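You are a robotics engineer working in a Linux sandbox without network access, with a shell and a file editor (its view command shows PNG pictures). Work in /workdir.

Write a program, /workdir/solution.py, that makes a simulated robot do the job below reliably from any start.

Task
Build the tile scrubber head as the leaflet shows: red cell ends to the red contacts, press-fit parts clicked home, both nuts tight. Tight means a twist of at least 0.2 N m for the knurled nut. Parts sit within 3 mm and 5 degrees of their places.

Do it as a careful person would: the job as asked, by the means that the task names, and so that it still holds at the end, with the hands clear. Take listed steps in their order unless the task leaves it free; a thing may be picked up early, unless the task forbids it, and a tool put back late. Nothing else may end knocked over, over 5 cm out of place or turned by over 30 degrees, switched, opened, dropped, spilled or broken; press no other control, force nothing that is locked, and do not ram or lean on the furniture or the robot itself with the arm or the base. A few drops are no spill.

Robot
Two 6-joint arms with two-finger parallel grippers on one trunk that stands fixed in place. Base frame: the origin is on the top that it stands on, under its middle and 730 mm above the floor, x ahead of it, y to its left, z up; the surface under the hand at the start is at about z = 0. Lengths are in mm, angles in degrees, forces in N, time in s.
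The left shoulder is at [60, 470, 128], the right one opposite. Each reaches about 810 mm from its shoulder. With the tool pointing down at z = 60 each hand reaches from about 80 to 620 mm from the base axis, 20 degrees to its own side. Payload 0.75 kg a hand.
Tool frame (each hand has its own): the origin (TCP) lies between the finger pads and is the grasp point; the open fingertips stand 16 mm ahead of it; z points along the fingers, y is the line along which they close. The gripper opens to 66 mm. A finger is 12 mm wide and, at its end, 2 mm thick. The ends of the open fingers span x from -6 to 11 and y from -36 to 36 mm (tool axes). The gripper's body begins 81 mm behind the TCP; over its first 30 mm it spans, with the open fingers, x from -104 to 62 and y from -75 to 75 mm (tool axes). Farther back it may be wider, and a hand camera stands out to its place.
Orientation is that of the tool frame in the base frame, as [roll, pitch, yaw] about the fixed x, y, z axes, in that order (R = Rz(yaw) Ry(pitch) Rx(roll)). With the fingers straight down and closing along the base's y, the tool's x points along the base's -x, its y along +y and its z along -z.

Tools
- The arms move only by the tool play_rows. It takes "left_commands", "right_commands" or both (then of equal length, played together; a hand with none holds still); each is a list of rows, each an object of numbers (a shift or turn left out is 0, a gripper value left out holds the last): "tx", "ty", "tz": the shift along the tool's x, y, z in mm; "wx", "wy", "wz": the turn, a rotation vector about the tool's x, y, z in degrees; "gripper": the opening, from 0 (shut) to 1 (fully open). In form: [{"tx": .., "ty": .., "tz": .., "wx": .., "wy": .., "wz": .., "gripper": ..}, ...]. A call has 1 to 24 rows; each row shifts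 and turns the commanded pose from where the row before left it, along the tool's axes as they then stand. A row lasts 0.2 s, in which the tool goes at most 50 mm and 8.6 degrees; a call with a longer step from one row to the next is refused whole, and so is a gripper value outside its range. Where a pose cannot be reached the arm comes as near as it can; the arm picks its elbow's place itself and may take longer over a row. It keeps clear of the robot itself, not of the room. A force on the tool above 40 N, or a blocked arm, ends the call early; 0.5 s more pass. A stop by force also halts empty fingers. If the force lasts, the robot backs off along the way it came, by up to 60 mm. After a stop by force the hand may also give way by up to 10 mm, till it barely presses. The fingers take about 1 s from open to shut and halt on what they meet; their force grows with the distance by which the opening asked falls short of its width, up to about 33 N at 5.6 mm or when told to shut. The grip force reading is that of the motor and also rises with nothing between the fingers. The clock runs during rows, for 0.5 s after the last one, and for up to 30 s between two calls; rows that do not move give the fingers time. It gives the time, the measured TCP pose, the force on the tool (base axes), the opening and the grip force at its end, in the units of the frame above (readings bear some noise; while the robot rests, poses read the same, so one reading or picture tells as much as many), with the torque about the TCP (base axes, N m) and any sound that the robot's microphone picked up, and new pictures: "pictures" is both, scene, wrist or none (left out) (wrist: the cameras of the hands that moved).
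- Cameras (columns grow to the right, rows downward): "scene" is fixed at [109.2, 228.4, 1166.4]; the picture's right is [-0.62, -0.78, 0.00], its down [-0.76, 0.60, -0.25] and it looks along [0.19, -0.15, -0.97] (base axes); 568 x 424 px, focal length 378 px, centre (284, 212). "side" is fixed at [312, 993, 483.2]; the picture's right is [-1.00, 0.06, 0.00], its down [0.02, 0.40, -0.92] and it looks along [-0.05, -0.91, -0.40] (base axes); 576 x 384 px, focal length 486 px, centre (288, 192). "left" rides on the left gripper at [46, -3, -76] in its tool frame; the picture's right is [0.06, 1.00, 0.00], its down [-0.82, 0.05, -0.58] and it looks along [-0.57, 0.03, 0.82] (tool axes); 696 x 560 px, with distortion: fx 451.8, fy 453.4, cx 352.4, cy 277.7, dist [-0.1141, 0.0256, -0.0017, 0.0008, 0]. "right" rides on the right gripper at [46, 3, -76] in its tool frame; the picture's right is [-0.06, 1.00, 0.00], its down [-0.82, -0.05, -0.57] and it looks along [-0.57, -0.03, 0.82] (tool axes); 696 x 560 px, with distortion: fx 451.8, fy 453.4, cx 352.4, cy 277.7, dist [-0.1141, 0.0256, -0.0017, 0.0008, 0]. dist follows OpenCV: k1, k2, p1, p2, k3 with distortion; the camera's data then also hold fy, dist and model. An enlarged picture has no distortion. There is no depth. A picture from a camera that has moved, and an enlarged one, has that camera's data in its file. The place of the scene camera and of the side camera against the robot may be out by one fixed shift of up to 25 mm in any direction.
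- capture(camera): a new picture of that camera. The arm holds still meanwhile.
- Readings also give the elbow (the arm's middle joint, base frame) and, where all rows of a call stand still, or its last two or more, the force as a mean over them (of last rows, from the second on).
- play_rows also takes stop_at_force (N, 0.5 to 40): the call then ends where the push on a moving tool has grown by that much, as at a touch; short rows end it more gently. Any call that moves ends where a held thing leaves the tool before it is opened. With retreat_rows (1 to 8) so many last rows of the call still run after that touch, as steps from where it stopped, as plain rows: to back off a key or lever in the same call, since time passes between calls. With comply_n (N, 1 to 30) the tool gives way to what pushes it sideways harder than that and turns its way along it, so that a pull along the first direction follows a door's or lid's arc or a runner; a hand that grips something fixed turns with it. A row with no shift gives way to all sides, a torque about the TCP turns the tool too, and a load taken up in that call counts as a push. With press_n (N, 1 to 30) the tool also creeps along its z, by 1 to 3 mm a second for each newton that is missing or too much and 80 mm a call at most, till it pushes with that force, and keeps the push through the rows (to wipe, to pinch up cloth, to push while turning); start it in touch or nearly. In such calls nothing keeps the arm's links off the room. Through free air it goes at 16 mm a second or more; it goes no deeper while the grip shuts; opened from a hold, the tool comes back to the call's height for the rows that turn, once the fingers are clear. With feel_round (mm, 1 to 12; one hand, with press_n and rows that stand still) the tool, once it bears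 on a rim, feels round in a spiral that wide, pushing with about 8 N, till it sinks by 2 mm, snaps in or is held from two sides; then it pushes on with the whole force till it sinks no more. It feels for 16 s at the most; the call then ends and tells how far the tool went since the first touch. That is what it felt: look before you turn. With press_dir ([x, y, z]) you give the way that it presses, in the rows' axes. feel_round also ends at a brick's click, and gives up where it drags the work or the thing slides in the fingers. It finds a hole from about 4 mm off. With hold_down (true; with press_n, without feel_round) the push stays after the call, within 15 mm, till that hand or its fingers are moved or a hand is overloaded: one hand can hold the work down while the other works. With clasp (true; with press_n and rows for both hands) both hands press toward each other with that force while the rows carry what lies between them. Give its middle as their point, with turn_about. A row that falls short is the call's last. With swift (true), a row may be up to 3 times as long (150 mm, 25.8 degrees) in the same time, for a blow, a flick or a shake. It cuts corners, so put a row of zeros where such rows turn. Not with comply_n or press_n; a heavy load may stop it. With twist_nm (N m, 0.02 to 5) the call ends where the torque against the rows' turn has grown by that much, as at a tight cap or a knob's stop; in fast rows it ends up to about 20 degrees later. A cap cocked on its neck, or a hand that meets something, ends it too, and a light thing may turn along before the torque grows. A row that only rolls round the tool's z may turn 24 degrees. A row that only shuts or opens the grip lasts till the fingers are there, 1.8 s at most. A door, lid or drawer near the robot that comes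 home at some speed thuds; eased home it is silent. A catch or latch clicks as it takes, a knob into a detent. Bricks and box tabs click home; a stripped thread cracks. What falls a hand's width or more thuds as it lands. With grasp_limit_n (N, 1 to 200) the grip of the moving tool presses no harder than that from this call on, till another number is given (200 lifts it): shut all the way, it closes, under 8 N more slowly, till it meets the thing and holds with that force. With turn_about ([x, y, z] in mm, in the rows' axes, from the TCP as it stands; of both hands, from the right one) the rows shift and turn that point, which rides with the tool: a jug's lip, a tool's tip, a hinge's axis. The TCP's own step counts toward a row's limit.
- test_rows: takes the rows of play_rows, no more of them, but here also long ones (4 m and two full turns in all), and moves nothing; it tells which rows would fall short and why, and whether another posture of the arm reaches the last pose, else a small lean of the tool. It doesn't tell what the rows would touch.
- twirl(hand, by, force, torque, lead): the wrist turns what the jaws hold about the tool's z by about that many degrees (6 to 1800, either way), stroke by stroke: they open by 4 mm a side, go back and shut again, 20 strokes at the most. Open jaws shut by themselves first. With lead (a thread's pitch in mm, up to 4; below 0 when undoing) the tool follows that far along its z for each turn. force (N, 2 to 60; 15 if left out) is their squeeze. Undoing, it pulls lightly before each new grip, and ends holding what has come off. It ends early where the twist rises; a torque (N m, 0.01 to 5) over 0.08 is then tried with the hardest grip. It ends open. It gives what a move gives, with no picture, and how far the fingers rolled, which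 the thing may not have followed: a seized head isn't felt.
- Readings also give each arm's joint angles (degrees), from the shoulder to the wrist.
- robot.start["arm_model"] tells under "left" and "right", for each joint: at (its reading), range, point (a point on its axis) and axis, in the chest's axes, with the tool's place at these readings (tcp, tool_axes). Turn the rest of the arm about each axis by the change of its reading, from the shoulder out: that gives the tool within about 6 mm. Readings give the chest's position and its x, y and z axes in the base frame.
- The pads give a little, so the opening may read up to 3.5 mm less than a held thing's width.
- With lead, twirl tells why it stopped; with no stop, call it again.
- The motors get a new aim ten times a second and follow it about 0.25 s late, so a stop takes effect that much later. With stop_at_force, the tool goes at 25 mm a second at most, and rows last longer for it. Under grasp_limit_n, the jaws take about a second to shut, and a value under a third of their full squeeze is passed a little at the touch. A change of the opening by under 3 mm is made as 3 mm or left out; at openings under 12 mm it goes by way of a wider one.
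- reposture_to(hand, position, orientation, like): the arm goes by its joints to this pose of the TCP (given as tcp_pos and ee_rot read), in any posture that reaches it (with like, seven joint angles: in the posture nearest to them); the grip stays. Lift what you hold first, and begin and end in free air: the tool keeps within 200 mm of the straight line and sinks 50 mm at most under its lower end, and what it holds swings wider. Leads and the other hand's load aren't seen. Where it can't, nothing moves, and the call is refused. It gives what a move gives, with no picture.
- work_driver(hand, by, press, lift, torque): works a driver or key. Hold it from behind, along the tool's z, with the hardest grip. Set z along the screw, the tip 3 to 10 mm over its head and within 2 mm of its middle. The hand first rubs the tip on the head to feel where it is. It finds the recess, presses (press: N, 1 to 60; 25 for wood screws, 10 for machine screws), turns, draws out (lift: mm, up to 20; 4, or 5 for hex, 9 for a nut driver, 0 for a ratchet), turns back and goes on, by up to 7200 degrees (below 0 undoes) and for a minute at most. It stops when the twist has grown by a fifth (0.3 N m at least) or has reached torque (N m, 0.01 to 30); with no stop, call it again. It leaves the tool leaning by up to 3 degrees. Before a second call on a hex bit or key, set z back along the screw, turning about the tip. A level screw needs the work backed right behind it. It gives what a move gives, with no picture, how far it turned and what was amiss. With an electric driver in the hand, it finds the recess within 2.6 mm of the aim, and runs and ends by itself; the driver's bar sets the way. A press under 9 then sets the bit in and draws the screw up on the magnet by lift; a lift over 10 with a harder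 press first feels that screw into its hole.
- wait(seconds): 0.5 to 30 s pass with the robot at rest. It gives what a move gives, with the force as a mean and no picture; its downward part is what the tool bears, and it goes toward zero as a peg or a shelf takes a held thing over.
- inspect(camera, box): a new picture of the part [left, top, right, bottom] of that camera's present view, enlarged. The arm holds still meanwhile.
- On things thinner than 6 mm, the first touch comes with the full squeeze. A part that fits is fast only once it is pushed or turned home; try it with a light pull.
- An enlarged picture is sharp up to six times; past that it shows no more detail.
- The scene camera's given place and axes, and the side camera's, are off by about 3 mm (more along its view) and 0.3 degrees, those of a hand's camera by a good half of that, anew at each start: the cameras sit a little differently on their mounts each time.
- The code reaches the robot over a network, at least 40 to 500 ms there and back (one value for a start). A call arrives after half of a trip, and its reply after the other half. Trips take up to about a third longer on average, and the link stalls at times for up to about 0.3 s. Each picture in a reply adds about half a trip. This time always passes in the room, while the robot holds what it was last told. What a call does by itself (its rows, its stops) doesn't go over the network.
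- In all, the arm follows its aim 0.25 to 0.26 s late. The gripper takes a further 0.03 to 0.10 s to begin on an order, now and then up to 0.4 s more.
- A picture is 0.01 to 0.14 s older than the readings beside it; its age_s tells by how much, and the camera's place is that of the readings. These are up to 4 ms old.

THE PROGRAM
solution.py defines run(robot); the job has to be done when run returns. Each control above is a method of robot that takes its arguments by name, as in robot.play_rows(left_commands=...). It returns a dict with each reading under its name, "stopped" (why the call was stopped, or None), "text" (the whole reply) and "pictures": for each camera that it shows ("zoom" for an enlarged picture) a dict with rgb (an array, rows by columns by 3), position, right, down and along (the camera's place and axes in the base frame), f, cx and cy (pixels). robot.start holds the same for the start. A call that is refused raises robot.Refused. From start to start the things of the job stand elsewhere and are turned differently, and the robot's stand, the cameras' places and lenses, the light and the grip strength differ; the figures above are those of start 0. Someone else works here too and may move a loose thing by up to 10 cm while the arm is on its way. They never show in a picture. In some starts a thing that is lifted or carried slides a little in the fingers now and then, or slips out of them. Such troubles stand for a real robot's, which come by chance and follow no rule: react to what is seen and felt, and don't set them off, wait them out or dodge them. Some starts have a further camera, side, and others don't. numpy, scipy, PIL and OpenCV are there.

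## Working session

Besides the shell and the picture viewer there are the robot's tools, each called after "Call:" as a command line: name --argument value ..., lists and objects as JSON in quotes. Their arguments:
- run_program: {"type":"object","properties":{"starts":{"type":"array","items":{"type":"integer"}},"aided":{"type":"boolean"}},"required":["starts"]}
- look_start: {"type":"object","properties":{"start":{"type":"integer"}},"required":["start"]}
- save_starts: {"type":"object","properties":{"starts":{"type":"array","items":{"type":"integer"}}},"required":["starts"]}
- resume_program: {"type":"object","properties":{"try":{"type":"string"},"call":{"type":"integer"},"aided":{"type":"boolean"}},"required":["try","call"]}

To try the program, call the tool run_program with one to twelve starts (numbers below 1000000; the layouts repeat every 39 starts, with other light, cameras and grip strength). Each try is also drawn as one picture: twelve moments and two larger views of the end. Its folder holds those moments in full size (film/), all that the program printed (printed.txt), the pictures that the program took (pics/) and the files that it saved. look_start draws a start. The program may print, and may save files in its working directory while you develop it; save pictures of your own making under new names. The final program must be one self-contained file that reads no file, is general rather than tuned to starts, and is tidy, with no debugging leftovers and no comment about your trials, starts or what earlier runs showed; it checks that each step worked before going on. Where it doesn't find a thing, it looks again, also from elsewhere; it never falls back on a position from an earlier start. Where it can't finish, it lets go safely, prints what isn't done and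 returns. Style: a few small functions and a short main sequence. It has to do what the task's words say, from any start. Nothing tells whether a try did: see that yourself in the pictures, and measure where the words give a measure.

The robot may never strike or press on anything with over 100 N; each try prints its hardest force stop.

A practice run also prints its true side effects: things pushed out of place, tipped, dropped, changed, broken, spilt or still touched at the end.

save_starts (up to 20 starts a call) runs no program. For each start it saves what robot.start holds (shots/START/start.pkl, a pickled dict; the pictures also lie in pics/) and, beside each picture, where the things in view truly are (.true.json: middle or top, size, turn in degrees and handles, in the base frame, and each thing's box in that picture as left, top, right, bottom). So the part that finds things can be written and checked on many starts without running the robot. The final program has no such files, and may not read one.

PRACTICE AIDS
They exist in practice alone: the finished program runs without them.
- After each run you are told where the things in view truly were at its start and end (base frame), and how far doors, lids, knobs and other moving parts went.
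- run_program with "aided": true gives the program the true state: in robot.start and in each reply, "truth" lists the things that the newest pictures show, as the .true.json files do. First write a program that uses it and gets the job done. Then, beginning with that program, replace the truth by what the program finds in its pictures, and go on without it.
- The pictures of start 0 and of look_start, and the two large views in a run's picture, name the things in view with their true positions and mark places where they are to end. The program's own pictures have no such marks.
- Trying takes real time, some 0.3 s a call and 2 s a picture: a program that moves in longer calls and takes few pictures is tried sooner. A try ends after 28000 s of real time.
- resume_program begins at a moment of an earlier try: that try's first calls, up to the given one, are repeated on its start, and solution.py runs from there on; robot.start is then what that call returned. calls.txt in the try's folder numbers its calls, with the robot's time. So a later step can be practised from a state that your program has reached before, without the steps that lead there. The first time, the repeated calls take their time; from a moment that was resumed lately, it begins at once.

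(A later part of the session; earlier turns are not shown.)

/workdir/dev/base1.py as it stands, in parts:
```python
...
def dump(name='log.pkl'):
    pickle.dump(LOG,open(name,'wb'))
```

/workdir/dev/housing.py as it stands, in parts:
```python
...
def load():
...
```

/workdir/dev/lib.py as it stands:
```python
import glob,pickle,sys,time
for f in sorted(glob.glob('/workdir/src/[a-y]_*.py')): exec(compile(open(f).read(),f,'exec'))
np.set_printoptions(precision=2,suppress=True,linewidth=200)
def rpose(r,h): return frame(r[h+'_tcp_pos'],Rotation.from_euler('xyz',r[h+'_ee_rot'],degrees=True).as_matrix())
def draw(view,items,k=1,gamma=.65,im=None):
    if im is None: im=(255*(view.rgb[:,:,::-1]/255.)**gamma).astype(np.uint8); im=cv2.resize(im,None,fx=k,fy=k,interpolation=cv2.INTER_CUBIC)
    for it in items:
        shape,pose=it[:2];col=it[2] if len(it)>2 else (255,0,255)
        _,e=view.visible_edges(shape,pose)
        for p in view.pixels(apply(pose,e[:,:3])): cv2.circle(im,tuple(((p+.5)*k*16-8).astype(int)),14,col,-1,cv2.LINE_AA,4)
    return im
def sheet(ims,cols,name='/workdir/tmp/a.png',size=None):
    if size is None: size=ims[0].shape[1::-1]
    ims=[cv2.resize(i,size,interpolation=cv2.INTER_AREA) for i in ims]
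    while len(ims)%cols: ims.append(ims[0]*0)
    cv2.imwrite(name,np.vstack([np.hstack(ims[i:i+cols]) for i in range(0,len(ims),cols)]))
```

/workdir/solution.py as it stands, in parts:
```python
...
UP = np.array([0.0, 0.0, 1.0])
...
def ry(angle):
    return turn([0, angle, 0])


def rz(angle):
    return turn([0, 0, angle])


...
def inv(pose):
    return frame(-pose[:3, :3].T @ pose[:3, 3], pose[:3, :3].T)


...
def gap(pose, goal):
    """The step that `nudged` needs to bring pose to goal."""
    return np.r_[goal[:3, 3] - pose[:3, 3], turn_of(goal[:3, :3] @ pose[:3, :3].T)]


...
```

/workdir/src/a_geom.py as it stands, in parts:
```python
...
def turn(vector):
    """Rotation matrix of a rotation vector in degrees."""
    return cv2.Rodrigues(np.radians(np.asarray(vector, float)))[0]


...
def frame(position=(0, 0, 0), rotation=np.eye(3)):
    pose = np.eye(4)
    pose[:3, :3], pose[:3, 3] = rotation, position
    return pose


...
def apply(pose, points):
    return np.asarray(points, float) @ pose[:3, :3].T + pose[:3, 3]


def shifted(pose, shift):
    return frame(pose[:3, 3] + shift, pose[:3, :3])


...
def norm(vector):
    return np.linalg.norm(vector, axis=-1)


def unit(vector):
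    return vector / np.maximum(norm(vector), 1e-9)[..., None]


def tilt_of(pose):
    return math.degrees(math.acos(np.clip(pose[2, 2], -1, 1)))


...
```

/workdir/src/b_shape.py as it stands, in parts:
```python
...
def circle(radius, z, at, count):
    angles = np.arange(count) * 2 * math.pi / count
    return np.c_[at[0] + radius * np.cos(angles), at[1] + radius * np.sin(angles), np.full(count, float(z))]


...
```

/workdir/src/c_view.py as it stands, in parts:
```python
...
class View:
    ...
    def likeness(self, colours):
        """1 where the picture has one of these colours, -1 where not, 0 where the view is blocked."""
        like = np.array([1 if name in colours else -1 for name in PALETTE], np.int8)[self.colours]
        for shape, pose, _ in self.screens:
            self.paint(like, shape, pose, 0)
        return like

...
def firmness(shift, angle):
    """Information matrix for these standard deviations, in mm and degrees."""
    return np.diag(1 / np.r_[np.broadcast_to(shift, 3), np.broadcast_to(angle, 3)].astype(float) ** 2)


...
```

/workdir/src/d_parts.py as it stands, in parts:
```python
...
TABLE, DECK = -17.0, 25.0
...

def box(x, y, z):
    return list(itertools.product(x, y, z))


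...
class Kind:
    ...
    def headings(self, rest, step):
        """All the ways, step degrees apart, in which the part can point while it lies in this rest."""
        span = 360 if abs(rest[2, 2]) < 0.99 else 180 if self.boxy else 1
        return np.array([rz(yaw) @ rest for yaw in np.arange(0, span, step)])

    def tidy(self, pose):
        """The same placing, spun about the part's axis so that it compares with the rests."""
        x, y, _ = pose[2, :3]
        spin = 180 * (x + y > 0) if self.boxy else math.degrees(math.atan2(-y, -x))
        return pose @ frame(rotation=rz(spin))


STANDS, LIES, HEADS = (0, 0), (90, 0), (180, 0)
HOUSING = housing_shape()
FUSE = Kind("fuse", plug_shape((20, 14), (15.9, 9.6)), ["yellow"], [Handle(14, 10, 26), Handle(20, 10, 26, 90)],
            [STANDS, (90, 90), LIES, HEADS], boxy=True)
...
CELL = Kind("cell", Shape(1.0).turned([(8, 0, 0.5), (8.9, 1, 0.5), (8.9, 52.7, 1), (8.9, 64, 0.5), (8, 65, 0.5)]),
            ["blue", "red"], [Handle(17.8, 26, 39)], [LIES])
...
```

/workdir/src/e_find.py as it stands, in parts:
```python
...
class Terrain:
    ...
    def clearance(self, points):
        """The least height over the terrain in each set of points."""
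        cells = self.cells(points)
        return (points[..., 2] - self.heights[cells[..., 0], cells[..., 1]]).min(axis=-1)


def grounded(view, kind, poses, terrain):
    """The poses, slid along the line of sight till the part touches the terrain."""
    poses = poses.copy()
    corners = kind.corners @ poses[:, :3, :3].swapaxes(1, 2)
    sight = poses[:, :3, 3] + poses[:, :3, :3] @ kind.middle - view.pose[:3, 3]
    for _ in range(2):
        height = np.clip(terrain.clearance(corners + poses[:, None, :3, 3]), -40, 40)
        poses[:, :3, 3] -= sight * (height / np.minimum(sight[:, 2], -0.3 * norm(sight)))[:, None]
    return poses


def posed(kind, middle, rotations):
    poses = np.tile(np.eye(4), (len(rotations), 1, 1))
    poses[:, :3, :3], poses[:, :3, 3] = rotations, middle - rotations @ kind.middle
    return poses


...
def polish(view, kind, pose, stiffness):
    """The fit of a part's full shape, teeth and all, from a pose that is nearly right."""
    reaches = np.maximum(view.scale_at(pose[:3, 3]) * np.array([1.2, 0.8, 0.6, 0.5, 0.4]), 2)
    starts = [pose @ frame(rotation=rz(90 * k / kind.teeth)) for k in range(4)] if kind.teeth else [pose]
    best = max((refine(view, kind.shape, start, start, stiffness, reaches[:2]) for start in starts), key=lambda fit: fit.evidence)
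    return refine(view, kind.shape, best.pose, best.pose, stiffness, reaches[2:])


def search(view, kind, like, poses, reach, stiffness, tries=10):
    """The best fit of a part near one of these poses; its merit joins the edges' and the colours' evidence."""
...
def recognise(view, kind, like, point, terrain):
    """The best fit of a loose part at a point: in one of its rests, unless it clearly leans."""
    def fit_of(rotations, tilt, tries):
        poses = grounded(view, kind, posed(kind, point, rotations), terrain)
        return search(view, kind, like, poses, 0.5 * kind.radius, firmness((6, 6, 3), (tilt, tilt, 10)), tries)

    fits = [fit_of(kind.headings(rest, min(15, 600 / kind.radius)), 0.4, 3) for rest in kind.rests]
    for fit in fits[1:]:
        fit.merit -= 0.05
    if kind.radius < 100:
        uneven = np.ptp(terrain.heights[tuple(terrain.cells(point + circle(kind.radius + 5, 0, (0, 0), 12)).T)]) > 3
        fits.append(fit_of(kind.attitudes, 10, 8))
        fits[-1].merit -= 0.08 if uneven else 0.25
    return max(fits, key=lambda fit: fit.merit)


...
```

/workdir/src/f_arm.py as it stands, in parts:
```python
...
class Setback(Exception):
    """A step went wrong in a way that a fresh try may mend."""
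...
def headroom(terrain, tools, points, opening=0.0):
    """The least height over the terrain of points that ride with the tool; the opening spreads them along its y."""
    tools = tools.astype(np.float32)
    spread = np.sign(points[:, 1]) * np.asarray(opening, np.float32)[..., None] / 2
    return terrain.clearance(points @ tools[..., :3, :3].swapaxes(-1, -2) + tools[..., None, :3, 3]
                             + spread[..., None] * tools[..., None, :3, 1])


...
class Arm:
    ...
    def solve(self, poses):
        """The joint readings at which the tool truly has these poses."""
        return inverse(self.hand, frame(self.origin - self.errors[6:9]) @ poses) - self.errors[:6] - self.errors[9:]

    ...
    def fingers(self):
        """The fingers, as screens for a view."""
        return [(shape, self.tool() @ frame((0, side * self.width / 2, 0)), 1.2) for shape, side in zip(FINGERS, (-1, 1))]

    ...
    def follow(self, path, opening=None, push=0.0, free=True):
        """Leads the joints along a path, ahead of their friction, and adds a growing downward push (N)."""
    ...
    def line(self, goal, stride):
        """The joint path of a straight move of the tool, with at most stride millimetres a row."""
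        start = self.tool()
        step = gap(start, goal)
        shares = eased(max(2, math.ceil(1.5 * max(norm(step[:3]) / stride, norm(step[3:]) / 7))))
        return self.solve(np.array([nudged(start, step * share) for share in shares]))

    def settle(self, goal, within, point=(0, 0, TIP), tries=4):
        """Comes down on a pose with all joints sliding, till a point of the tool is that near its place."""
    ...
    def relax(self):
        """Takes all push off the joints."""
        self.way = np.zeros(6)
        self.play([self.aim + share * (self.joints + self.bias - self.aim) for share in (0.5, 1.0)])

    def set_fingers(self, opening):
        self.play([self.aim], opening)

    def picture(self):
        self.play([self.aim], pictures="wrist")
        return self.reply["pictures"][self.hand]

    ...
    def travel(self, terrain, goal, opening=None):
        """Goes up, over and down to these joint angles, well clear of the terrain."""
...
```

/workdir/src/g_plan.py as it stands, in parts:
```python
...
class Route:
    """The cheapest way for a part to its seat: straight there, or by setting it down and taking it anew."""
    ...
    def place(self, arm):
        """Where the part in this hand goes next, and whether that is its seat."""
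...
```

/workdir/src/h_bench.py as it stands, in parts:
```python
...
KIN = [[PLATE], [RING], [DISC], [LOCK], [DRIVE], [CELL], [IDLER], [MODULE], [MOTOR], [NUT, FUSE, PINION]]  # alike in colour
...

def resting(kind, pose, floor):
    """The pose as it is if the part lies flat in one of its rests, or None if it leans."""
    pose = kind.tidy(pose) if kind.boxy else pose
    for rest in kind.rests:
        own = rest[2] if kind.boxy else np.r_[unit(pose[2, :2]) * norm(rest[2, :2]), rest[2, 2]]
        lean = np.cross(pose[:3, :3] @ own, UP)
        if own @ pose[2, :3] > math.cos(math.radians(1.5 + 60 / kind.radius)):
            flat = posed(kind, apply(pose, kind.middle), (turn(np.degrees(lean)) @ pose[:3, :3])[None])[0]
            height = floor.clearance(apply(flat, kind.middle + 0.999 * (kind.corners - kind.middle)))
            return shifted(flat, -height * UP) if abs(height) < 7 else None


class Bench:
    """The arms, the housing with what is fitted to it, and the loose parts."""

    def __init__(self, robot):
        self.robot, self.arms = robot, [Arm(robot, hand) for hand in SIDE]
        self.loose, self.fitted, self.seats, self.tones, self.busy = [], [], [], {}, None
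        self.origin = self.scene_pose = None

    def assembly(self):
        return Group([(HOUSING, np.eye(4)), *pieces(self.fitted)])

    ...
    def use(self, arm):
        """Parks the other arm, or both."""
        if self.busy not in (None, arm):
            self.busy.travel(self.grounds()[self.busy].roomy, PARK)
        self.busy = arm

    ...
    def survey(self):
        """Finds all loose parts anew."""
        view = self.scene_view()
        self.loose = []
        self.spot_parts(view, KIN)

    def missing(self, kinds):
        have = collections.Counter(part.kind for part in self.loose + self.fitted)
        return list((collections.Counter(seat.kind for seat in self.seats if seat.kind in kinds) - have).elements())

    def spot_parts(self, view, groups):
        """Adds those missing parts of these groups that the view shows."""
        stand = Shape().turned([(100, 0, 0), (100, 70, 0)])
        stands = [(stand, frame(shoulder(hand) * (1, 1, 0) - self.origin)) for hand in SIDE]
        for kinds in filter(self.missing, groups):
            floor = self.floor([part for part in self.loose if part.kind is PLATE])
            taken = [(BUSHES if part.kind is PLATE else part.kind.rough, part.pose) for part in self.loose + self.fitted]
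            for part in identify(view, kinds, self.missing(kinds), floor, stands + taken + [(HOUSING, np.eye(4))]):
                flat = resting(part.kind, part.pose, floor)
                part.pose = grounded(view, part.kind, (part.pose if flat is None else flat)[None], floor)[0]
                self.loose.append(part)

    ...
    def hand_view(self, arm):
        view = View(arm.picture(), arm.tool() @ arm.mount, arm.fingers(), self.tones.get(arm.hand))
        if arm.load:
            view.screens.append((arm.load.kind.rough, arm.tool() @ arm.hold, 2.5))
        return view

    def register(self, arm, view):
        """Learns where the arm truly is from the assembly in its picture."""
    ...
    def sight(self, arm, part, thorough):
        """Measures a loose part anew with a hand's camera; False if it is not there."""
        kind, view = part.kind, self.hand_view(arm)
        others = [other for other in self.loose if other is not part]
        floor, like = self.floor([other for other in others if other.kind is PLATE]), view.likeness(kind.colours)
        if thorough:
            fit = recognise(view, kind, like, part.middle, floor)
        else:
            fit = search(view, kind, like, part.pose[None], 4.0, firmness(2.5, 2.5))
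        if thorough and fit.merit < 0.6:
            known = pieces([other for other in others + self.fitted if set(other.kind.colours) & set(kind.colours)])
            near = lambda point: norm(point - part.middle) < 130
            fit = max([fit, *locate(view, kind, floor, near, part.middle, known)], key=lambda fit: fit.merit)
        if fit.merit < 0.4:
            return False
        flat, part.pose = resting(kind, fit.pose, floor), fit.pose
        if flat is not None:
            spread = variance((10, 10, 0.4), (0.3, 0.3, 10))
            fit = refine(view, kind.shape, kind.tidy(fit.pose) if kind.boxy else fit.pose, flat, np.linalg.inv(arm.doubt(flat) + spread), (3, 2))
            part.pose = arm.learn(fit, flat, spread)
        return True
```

```bash
cd /workdir; python3 - <<'E'
s=open('src/d_parts.py').read()
a=s.index("\n    def tidy");b=s.index("\n\nSTANDS, LIES")
s=s[:a]+s[b:]
open('src/d_parts.py','w').write(s)
s=open('src/e_find.py').read()
s=s.replace('''def grounded(view, kind, poses, terrain):
    """The poses, slid along the line of sight till the part touches the terrain."""''','''    def levels(self, point, radius):
        """The heights that are common round a point, the commonest first."""
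        cells = self.cells(point + np.vstack([circle(radius * share, 0, (0, 0), 12) for share in (0.3, 0.7, 1.0)]))
        return [level for level, count in collections.Counter(self.heights[tuple(cells.T)].round()).most_common(3) if count > 1]


def grounded(view, kind, poses, terrain=None, level=0.0):
    """The poses, slid along the line of sight till the part touches the terrain, or else the level."""''').replace('''.min(axis=-1)


    def levels''','''.min(axis=-1)

    def levels''')
s=s.replace('''        height = np.clip(terrain.clearance(corners + poses[:, None, :3, 3]), -40, 40)
''','''        points = corners + poses[:, None, :3, 3]
        height = np.clip(terrain.clearance(points) if terrain else points[..., 2].min(axis=1) - level, -40, 40)
''')
a=s.index("    def fit_of(");b=s.index("    return max(fits, key=lambda fit: fit.merit)")
s=s[:a]+'''    def fit_of(rotations, tilt, tries, handicap, **ground):
        poses = grounded(view, kind, posed(kind, point, rotations), **ground)
        fit = search(view, kind, like, poses, 0.5 * kind.radius, firmness((6, 6, 3), (tilt, tilt, 10)), tries)
        fit.merit -= handicap
        return fit

    levels = terrain.levels(point, kind.radius + 6)
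    fits = [fit_of(kind.headings(rest, min(15, 600 / kind.radius)), 0.4, 3, 0.05 * (index > 0) + 0.04 * rank, level=level)
            for index, rest in enumerate(kind.rests) for rank, level in enumerate(levels)]
    if kind.radius < 100:
        fits.append(fit_of(kind.attitudes, 10, 8, 0.08 if len(levels) > 1 else 0.25, terrain=terrain))
'''+s[b:]
s+='''

def resting(kind, pose, terrain):
    """The pose as it is if the part lies flat in one of its rests, or None if it leans."""
    up, middle = pose[2, :3], apply(pose, kind.middle)
    for rest in kind.rests:
        across = rest[2, :2] * np.sign(rest[2, :2] @ up[:2]) if kind.boxy else unit(up[:2]) * norm(rest[2, :2])
        own = np.r_[across, rest[2, 2]]
        if own @ up > math.cos(math.radians(1.5 + 60 / kind.radius)):
            flat = posed(kind, middle, (turn(np.degrees(np.cross(pose[:3, :3] @ own, UP))) @ pose[:3, :3])[None])[0]
            drop = min(np.array(terrain.levels(middle, kind.radius)) - apply(flat, kind.corners)[:, 2].min(), key=abs, default=99)
            return shifted(flat, drop * UP) if abs(drop) < 7 else None
'''
open('src/e_find.py','w').write(s)
s=open('src/h_bench.py').read()
a=s.index("def resting(");b=s.index("class Bench")
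s=s[:a]+s[b:]
s=s.replace('''                part.pose = grounded(view, part.kind, (part.pose if flat is None else flat)[None], floor)[0]
''','''                if flat is None:
                    part.pose = grounded(view, part.kind, part.pose[None], floor)[0]
                else:
                    flat, level = posed(part.kind, part.middle, flat[None, :3, :3]), apply(flat, part.kind.corners)[:, 2].min()
                    part.pose = grounded(view, part.kind, flat, level=level)[0]
''')
s=s.replace("kind.tidy(fit.pose) if kind.boxy else fit.pose, flat","fit.pose, flat")
open('src/h_bench.py','w').write(s)
E
cat > src/i_work.py <<'E'
# ---------------------------------------------------------------- handling the parts

def matched(kind, pose, like):
    """The same placing of a part, spun about its axis till it is most like another pose."""
    local = pose[:3, :3].T @ like[:3, :3]
    spin = math.degrees(math.atan2(local[1, 0] - local[0, 1], local[0, 0] + local[1, 1]))
    return pose @ frame(rotation=rz(180 * round(spin / 180) if kind.boxy else spin))


def turned_spread(rotation, shift, angle):
    """Information matrix for standard deviations that are given along turned axes."""
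    axes = np.kron(np.eye(2), rotation[:3, :3])
    return axes @ firmness(shift, angle) @ axes.T


def standing_off(tool):
    """A pose from which the hand's camera overlooks the place of a grip."""
    return shifted(tool, 25 * UP - 45 * tool[:3, 2])


def approach(bench, part, route):
    """Brings a hand over a loose part and measures it; gives the arm, the grip's pose and its width."""
    cost, arm, tool, width = route.pick(part.pose)
    for _ in range(4):
        if not np.isfinite(cost):
            raise Setback("no hand can take the part where it lies")
        bench.use(arm)
        arm.travel(bench.grounds()[arm].roomy, arm.solve(standing_off(tool)), OPEN)
        if not bench.sight(arm, part, thorough=True):
            raise Setback("the part is not where it was seen")
        last, (cost, arm, tool, width) = (arm, tool), route.pick(part.pose, (arm, tool))
        if arm is last[0] and norm(gap(last[1], tool)) < 45 and np.isfinite(cost):
            return arm, tool, width
    raise Setback("the part is not seen the same way twice")


def pick(bench, part, route):
    """Takes a loose part; gives the arm that holds it."""
    arm, tool, width = approach(bench, part, route)
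    opening, before = min(width + 22, OPEN), part.pose
    rise = np.clip(apply(before, part.kind.corners)[:, 2].max() + 3 - apply(tool, (PAD, 0, TIP))[2], 9, 24)
    arm.travel(route.grounds[arm].roomy, arm.solve(shifted(tool, rise * UP)), opening)
    if not bench.sight(arm, part, thorough=False):
        raise Setback("the part is not where it was seen")
    tool = matched(part.kind, part.pose, before) @ inv(before) @ tool
    room = [headroom(route.grounds[arm].roomy, tool, FINGER_POINTS, width + more) for more in (10, 22)]
    if room[1] < min(room[0] - 1, 2):
        arm.set_fingers(width + 10)
    if norm(gap(arm.tool(), tool)[:2]) > 2.5:
        arm.settle(shifted(tool, rise * UP), 2.0, tries=2)
    arm.follow(arm.line(tool, 8))
    if norm(gap(arm.tool(), tool)[:3] * (1, 1, 1.3)) > 2.0:
        arm.settle(tool, 1.3, tries=3)
    arm.set_fingers(0)
    if not width - 4.5 < arm.width < width + 2.5:
        let_go(bench, arm, width)
        raise Setback("the fingers missed the part")
    hold = inv(arm.tool()) @ part.pose
    arm.load, arm.hold = part, shifted(hold, (0, (inv(tool) @ part.pose)[1, 3] - hold[1, 3], 0))
    bench.loose.remove(part)
    arm.follow(arm.line(shifted(arm.tool(), 22 * UP), 8), free=False)
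    check_hold(arm, bench.hand_view(arm), 1.5)
    return arm


def let_go(bench, arm, width):
    """Opens the fingers a little, and lifts them off."""
    arm.relax()
    arm.set_fingers(width + 7)
    arm.load = None


def check_hold(arm, view, doubt, screens=()):
    """Measures how the part sits in the fingers; doubt is about how far (mm) it may have slid."""
    kind, tool = arm.load.kind, arm.tool()
    view.screens = arm.fingers() + list(screens)
    pose, stiffness = tool @ arm.hold, turned_spread(tool, (doubt, 0.4 * doubt, doubt), (doubt, 3 * doubt, 1.5 * doubt))
    fit = polish(view, kind, pose, stiffness)
    if fit.score < 0.5:
        pivot = tool @ frame((PAD, 0, TIP - 6))
        swung = np.array([pivot @ frame(rotation=ry(angle)) @ inv(pivot) @ pose for angle in range(-48, 49, 6)])
        wider = search(view, kind, view.likeness(kind.colours), swung, 8.0, turned_spread(tool, (3, 1, 3), (2, 6, 4)), 5)
        fit = max(fit, wider, key=lambda fit: fit.evidence)
    if fit.score > 0.3:
        arm.hold = inv(tool) @ matched(kind, fit.pose, pose)
    return fit


def set_down(bench, arm, placing, ground):
    """Stands the part on the table."""
    part, width = arm.load, arm.width
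    arm.travel(ground.roomy, arm.solve(shifted(placing, 12 * UP) @ inv(arm.hold)))
    check_hold(arm, bench.hand_view(arm), 0.7)
    tool = placing @ inv(arm.hold)
    arm.settle(shifted(tool, 7 * UP), 3.0, tries=2)
    arm.follow(arm.line(shifted(tool, -3 * UP), 3), free=False)
    part.pose = placing
    let_go(bench, arm, width + 5)
    bench.loose.append(part)


def measure(bench, arm, doubt=0.7):
    """The pose of the part in the hand against the assembly, from a fresh picture."""
    view = bench.hand_view(arm)
    bench.register(arm, view)
    check_hold(arm, view, doubt, [(bench.assembly(), np.eye(4), -0.3)])
    return arm.tool() @ arm.hold


def line_up(bench, arm, seat, placing, ground):
    """Holds the part just over the mouth of its seat."""
    mouth = shifted(placing, seat.depth * UP)
    foot = seat.kind.middle * (seat.kind is CELL)
    arm.travel(ground.roomy, arm.solve(shifted(mouth, 12 * UP) @ inv(arm.hold)))
    for attempt in range(5):
        pose = measure(bench, arm)
        hover = arm.tool(arm.solve(mouth @ inv(arm.hold)) - arm.dip(4))
        miss = gap(pose @ frame(foot), hover @ arm.hold @ frame(foot))
        if attempt and norm(miss[:2]) < 0.6 + 0.15 * attempt and abs(miss[2]) < 2.5 and norm(miss[3:]) < 1.5 + 0.2 * attempt:
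            break
        arm.settle(hover, 0.55, apply(arm.hold, foot))
    return pose


def seated_pose(bench, arm, seat, pose):
    """The fit of a part that the hand has left at its seat."""
    view = bench.hand_view(arm)
    bench.register(arm, view)
    view.screens.append((bench.assembly(), np.eye(4), -0.3))
    return polish(view, seat.kind, pose, firmness((0.3, 0.3, 2), (2, 2, 5)))


def insert(bench, arm, seat, placing, ground):
    """Brings the part in the hand to its seat."""
    part, width = arm.load, arm.width
    height = line_up(bench, arm, seat, placing, ground)[2, 3] - placing[2, 3]
    arm.follow([arm.joints + arm.dip(depth) for depth in np.linspace(0, height - seat.depth + 7, 7)[1:]], free=False)
    height = measure(bench, arm)[2, 3] - placing[2, 3]
    for _ in range(3):
        step = min(height + 2, 14)
        arm.follow(arm.line(shifted(arm.tool(), -step * UP), 3), free=False)
        height, last = measure(bench, arm)[2, 3] - placing[2, 3], height
        if last - height < 0.7 * step:
            break
    for push in (8, 16, 24)[:3 if seat.push else 1]:
        arm.follow([arm.joints + arm.dip(depth) for depth in (0.5, 1.0, 1.5)], push=push, free=False)
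        pose = measure(bench, arm)
    let_go(bench, arm, width)
    arm.follow(arm.line(shifted(arm.tool(), 25 * UP), 8))
    part.pose = seated_pose(bench, arm, seat, pose).pose
    bench.fitted.append(part)


def free_spot(bench, grounds):
    """A place on the table, before the board, with the most room round it."""
    terrain = next(iter(grounds.values())).roomy
    spots = np.array(box([-212], range(-120, 121, 30), [TABLE]))
    crowd = [sum(norm(part.middle - spot) < part.kind.radius + 90 for part in bench.loose) + abs(abs(spot[1]) - 60) / 1e3 for spot in spots]
    return spots[np.argmin(crowd)]


def fit_part(bench, seat):
    """Brings a loose part of the seat's kind to that seat."""
    part = min((part for part in bench.loose if part.kind is seat.kind), key=lambda part: norm(part.middle - seat.pose[:3, 3]))
    grounds = bench.grounds(part)
    route = Route(seat, grounds, free_spot(bench, grounds))
    for _ in range(5):
        arm = pick(bench, part, route)
        placing, final = route.place(arm)
        if final:
            return insert(bench, arm, seat, placing, grounds[arm])
        set_down(bench, arm, placing, grounds[arm])
    raise Setback("the part could not be turned the right way up")
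E
cat > dev/tsurvey.py <<'E'
exec(open('/workdir/dev/lib.py').read())
class Stub:
    def __init__(s,L): s.start=L['start'];s.L=L
    def capture(s,camera): return s.L['park']
def enlarged(robot,scene,points): return robot.L['mosaic']
def bench_of(s):
    L=pickle.load(open(f'/workdir/runs/010_start{s}/log.pkl','rb'))
    b=Bench(Stub(L));b.survey();return b,L
if __name__=='__main__':
  for s in map(int,sys.argv[1:]):
    t=time.time();b,L=bench_of(s);print('start',s,'origin',b.origin,'%.1fs'%(time.time()-t),'missing',[k.name for g in KIN for k in b.missing(g)],[x.pose[2,:3] @ [0,1,0] for x in b.seats[3:5]])
    tr=L['start']['truth'];D=[]
    for T in tr:
        c=[p for p in b.loose if p.kind.name.split()[-1] in T['name'] and p.kind.name.split()[0] in T['name']]
        if not c: print('  none for',T['name']);continue
        p=min(c,key=lambda p:norm(p.middle+b.origin-T['centre']));D.append((T,p,p.middle+b.origin-T['centre']))
    m=np.median([d for *_,d in D],axis=0);print('  shift',m)
    for T,p,d in D:
        tl=tilt_of(p.pose)-(90 if p.kind is CELL else 0)
        if norm(d-m*[1,1,0])>4 or abs(tl-T['tilt'])>4: print('  ',T['name'],d-m*[1,1,0],'tilt %.0f true %.0f'%(tl,T['tilt']),p.middle)
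    pickle.dump([(p.kind.name,p.pose) for p in b.loose]+[b.origin],open(f'/workdir/tmp/survey{s}.pkl','wb'))
E
python3 dev/tsurvey.py 0 1 2 3 4 & python3 dev/tsurvey.py 5 6 7 8 9 > tmp/o2.txt; wait; cat tmp/o2.txt
```

```text
Traceback (most recent call last):
  File "/workdir/dev/tsurvey.py", line 1, in <module>
    exec(open('/workdir/dev/lib.py').read())
    ~~~~^^^^^^^^^^^^^^^^^^^^^^^^^^^^^^^^^^^^
  File "<string>", line 2, in <module>
  File "/workdir/src/f_arm.py", line 48, in <module>
    FINGERS, FINGER_POINTS = [finger_shape(-1), finger_shape(1)], finger_points()
                                                                  ~~~~~~~~~~~~~^^
  File "/workdir/src/f_arm.py", line 43, in finger_points
    rim = lattice(5 if z > -25 else 9, (x0, x1), (0.01, thick))
  File "/workdir/src/f_arm.py", line 34, in lattice
    points = np.array(box(*(np.linspace(low, high, math.ceil((high - low) / spacing) + 1) for low, high in spans)))
                      ~~~^^^^^^^^^^^^^^^^^^^^^^^^^^^^^^^^^^^^^^^^^^^^^^^^^^^^^^^^^^^^^^^^^^^^^^^^^^^^^^^^^^^^^^^^^
TypeError: box() missing 1 required positional argument: 'z'
Traceback (most recent call last):
  File "/workdir/dev/tsurvey.py", line 1, in <module>
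    exec(open('/workdir/dev/lib.py').read())
    ~~~~^^^^^^^^^^^^^^^^^^^^^^^^^^^^^^^^^^^^
  File "<string>", line 2, in <module>
  File "/workdir/src/f_arm.py", line 48, in <module>
    FINGERS, FINGER_POINTS = [finger_shape(-1), finger_shape(1)], finger_points()
                                                                  ~~~~~~~~~~~~~^^
  File "/workdir/src/f_arm.py", line 43, in finger_points
    rim = lattice(5 if z > -25 else 9, (x0, x1), (0.01, thick))
  File "/workdir/src/f_arm.py", line 34, in lattice
    points = np.array(box(*(np.linspace(low, high, math.ceil((high - low) / spacing) + 1) for low, high in spans)))
                      ~~~^^^^^^^^^^^^^^^^^^^^^^^^^^^^^^^^^^^^^^^^^^^^^^^^^^^^^^^^^^^^^^^^^^^^^^^^^^^^^^^^^^^^^^^^^
TypeError: box() missing 1 required positional argument: 'z'
```

```bash
cd /workdir; python3 - <<'E'
s=open('src/d_parts.py').read()
s=s.replace('''def box(x, y, z):
    return list(itertools.product(x, y, z))''','''def box(*spans):
    return list(itertools.product(*spans))''')
open('src/d_parts.py','w').write(s)
E
export OMP_NUM_THREADS=1 OPENBLAS_NUM_THREADS=1; python3 dev/tsurvey.py 0 1 2 3 4 & python3 dev/tsurvey.py 5 6 7 8 9 > tmp/o2.txt; wait; cat tmp/o2.txt
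```

```text
start 0 origin [392.9    5.11  17.  ] 12.5s missing [] [np.float64(1.0), np.float64(1.0)]
  shift [-2.55 -0.28 -0.13]
   sole plate [-0.09 -5.37 -0.5 ] tilt 0 true 0 [-129.53  366.24   11.5 ]
   control module [  5.81  -2.58 -17.  ] tilt 0 true 0 [146.36  -6.97  -4.  ]
   battery cell [ 1.31  0.   -4.1 ] tilt -0 true 5 [-122.14   59.61    8.9 ]
start 1 origin [395.5  -41.87  17.  ] 9.9s missing [] [np.float64(1.0), np.float64(1.0)]
  shift [0.27 3.18 0.  ]
   brush ring [-1.68  5.4   4.97] tilt 13 true 17 [ 102.09 -451.55   17.97]
   motor [ -27.42 -938.52  -26.  ] tilt 90 true 0 [ 102.35 -603.48   -3.  ]
   battery cell [ 0.99 -0.72 -4.1 ] tilt 0 true 5 [-122.24   59.32    8.9 ]
start 2 origin [388.96   7.72  17.  ] 11.7s missing [] [np.float64(1.0), np.float64(1.0)]
  shift [-6.11  2.79  0.  ]
   idler gear [-0.31 -0.34  0.21] tilt 34 true 39 [-172.37  286.73    0.21]
   brush ring [  10.85 -226.37   -0.5 ] tilt 0 true 0 [  90.78 -441.3    14.5 ]
   idler gear [-1.27 -1.74  3.84] tilt 55 true 56 [ 59.66 456.33   5.84]
   battery cell [ 0.64  0.41 -4.1 ] tilt 0 true 4 [-122.42   60.48    8.9 ]
   knurled nut [   4.38 -361.43    0.97] tilt 90 true 90 [-170.69 -318.36   -4.03]
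start 3 origin [396.9    1.46  17.  ] 11.9s missing [] [np.float64(1.0), np.float64(1.0)]
  shift [ 1.52 -3.76  0.  ]
   brush ring [  32.07 -138.77   -0.5 ] tilt 0 true 0 [ 111.69 -354.     14.5 ]
   motor [  62.49 -181.73  -17.  ] tilt 90 true 90 [211.11 152.05  -3.  ]
   battery cell [ 1.32 -0.02 -4.1 ] tilt -0 true 5 [-122.06   59.75    8.9 ]
start 4 origin [397.97  15.82  17.  ] 11.8s missing [] [np.float64(1.0), np.float64(1.0)]
  shift [ 2.31 10.8   0.  ]
   brush ring [ -16.33 -242.78   -2.45] tilt 16 true 0 [  63.   -457.8    12.55]
   motor [  61.67 -290.4   -17.  ] tilt 90 true 90 [215.01 102.58  -3.  ]
   pinion [-5.79 -7.6  14.59] tilt 107 true 104 [114.54 459.38   5.59]
   battery cell [ 1.35  0.74 -4.1 ] tilt 0 true 5 [-122.31   60.72    8.9 ]
start 5 origin [390.43  -0.26  17.  ] 12.0s missing [] [np.float64(1.0), np.float64(1.0)]
  shift [-5.01 -5.71  0.  ]
   brush ring [  31.38 -143.16   -0.5 ] tilt 0 true 0 [ 110.94 -358.61   14.5 ]
   motor [  54.21 -539.62  -14.85] tilt 107 true 90 [ 215.76 -196.08   -0.85]
   battery cell [ 1.19  0.52 -4.1 ] tilt -0 true 5 [-122.25   60.07    8.9 ]
start 6 origin [399.17  -0.29  17.  ] 11.5s missing [] [np.float64(1.0), np.float64(1.0)]
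  shift [ 3.48 -5.58  0.  ]
   brush ring [-52.31 154.89  -0.5 ] tilt 0 true 0 [  80.  -215.4   14.5]
   motor [ 202.84 -374.01    2.85] tilt 114 true 90 [196.15 191.71  -0.15]
   battery cell [ 1.68  0.38 -4.1 ] tilt -0 true 5 [-122.     60.09    8.9 ]
start 7 origin [390.76 -45.77  17.  ] 12.2s missing [] [np.float64(1.0), np.float64(1.0)]
  shift [-4.58 -1.11 -0.03]
   brush ring [  55.18 -152.1    -0.5 ] tilt 0 true 0 [ 134.83 -367.44   14.5 ]
   drive gear [-2.82 -4.22  5.12] tilt 33 true 34 [144.83 465.44  22.12]
   motor [ 104.89 -212.02  -17.  ] tilt 90 true 90 [208.54 113.64  -3.  ]
   battery cell [ 1.34  1.35 -4.1 ] tilt -0 true 5 [-122.     61.01    8.9 ]
start 8 origin [403.66  -1.28  17.  ] 10.3s missing [] [np.float64(1.0), np.float64(1.0)]
  shift [ 8.2  -6.31  0.  ]
   idler gear [-0.46 -0.22  2.06] tilt 9 true 0 [118.09 437.75  10.06]
   motor [-373.66  176.13  -17.  ] tilt 90 true 90 [-226.12  526.1    -3.  ]
   control module [  6.63  -4.93 -17.  ] tilt 0 true 0 [151.18 -97.96  -4.  ]
   battery cell [ 1.55 -0.65 -4.1 ] tilt -0 true 5 [-121.91   59.31    8.9 ]
start 9 origin [405.25   8.98  17.  ] 10.0s missing [] [np.float64(1.0), np.float64(1.0)]
  shift [9.68 3.87 0.  ]
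   motor [-248.3  -965.18  -17.  ] tilt 90 true 90 [-100.87 -605.29   -3.  ]
   control module [  6.64  -2.07 -17.  ] tilt 0 true 0 [149.07   7.82  -4.  ]
   battery cell [ 1.38 -0.27 -4.1 ] tilt -0 true 5 [-122.19   59.62    8.9 ]
```

```bash
cd /workdir; ls -la . src dev tmp | head -150; wc -l src/*
```

```text
.:
total 60
drwxr-xr-x  9 agent agent  4096 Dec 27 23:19 .
drwxr-xr-x 22 root  root   4096 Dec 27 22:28 ..
drwxr-xr-x  2 agent agent  4096 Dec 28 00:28 dev
drwxr-xr-x  2 agent agent  4096 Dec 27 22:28 pics
drwxr-xr-x 33 agent agent  4096 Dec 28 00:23 runs
drwxr-xr-x 22 agent agent  4096 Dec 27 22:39 shots
-rw-r--r--  1 agent agent 19874 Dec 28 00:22 solution.py
drwxr-xr-x  2 agent agent  4096 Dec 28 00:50 src
drwxr-xr-x  3 agent agent  4096 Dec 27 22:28 start0
drwxr-xr-x  2 agent agent  4096 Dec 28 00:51 tmp

dev:
total 56
drwxr-xr-x 2 agent agent 4096 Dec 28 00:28 .
drwxr-xr-x 9 agent agent 4096 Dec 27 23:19 ..
-rw-r--r-- 1 agent agent 1893 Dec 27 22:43 base0.py
-rw-r--r-- 1 agent agent 2894 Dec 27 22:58 base1.py
-rw-r--r-- 1 agent agent 2412 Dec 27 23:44 colours.py
-rw-r--r-- 1 agent agent 3151 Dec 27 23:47 exp1.py
-rw-r--r-- 1 agent agent 2926 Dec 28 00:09 exp2.py
-rw-r--r-- 1 agent agent 2285 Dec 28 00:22 exp3.py
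-rw-r--r-- 1 agent agent 2213 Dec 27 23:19 fitlib.py
-rw-r--r-- 1 agent agent 2553 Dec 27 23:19 housing.py
-rw-r--r-- 1 agent agent 1063 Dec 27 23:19 lib.py
-rw-r--r-- 1 agent agent 5571 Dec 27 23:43 parts.py
-rw-r--r-- 1 agent agent 1298 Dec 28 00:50 tsurvey.py

src:
total 104
drwxr-xr-x 2 agent agent  4096 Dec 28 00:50 .
drwxr-xr-x 9 agent agent  4096 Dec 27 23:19 ..
-rw-r--r-- 1 agent agent  4270 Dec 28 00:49 a_geom.py
-rw-r--r-- 1 agent agent  6922 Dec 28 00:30 b_shape.py
-rw-r--r-- 1 agent agent 11626 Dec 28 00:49 c_view.py
-rw-r--r-- 1 agent agent  8906 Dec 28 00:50 d_parts.py
-rw-r--r-- 1 agent agent  9032 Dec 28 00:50 e_find.py
-rw-r--r-- 1 agent agent 13777 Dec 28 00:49 f_arm.py
-rw-r--r-- 1 agent agent  6811 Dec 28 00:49 g_plan.py
-rw-r--r-- 1 agent agent 12202 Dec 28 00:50 h_bench.py
-rw-r--r-- 1 agent agent  7942 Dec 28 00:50 i_work.py

tmp:
total 81580
drwxr-xr-x 2 agent agent     4096 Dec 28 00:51 .
drwxr-xr-x 9 agent agent     4096 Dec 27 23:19 ..
-rw-r--r-- 1 agent agent  1540593 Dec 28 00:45 a.png
-rw-r--r-- 1 agent agent     1279 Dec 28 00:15 a.py
-rw-r--r-- 1 agent agent   696305 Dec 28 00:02 all.pkl
-rw-r--r-- 1 agent agent  3645408 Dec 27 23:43 b.png
-rw-r--r-- 1 agent agent     1477 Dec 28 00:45 board.py
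-rw-r--r-- 1 agent agent      736 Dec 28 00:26 bt.py
-rw-r--r-- 1 agent agent  2748979 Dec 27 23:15 c.png
-rw-r--r-- 1 agent agent 59749632 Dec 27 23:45 colours.pkl
-rw-r--r-- 1 agent agent      695 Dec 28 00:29 crop.py
-rw-r--r-- 1 agent agent    80990 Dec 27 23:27 err.pkl
-rw-r--r-- 1 agent agent      544 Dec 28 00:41 fing.py
-rw-r--r-- 1 agent agent     1177 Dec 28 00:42 fing2.py
-rw-r--r-- 1 agent agent    10522 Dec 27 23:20 hp.pkl
-rw-r--r-- 1 agent agent    11237 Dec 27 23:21 hp2.pkl
-rw-r--r-- 1 agent agent      272 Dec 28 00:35 k.py
-rw-r--r-- 1 agent agent     1642 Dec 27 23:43 layouts.pkl
-rw-r--r-- 1 agent agent  3442012 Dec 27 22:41 m0.png
-rw-r--r-- 1 agent agent  3330147 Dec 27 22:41 m9.png
-rw-r--r-- 1 agent agent      579 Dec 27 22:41 mont.py
-rw-r--r-- 1 agent agent     1887 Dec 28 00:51 o2.txt
-rw-r--r-- 1 agent agent      477 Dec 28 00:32 refit.py
-rw-r--r-- 1 agent agent     2011 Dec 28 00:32 refit2.py
-rw-r--r-- 1 agent agent     1564 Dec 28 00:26 reg.py
-rw-r--r-- 1 agent agent  2335492 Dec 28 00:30 s0.png
-rw-r--r-- 1 agent agent  1264075 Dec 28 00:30 s2.png
-rw-r--r-- 1 agent agent  1943994 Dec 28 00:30 s4.png
-rw-r--r-- 1 agent agent  2591276 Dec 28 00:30 s7.png
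-rw-r--r-- 1 agent agent     1554 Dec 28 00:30 scale.py
-rw-r--r-- 1 agent agent      901 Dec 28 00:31 scale2.py
-rw-r--r-- 1 agent agent      542 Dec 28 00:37 stiff.py
-rw-r--r-- 1 agent agent     3410 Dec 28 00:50 survey0.pkl
-rw-r--r-- 1 agent agent     3410 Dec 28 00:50 survey1.pkl
-rw-r--r-- 1 agent agent     3410 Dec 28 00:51 survey2.pkl
-rw-r--r-- 1 agent agent     3410 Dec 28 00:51 survey3.pkl
-rw-r--r-- 1 agent agent     3410 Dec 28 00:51 survey4.pkl
-rw-r--r-- 1 agent agent     3410 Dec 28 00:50 survey5.pkl
-rw-r--r-- 1 agent agent     3410 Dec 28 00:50 survey6.pkl
-rw-r--r-- 1 agent agent     3410 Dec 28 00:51 survey7.pkl
-rw-r--r-- 1 agent agent     3410 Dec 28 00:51 survey8.pkl
-rw-r--r-- 1 agent agent     3410 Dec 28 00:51 survey9.pkl
-rw-r--r-- 1 agent agent      585 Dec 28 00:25 zs.py
  121 src/a_geom.py
  139 src/b_shape.py
  211 src/c_view.py
  152 src/d_parts.py
  155 src/e_find.py
  246 src/f_arm.py
  117 src/g_plan.py
  237 src/h_bench.py
  173 src/i_work.py
 1551 total
```

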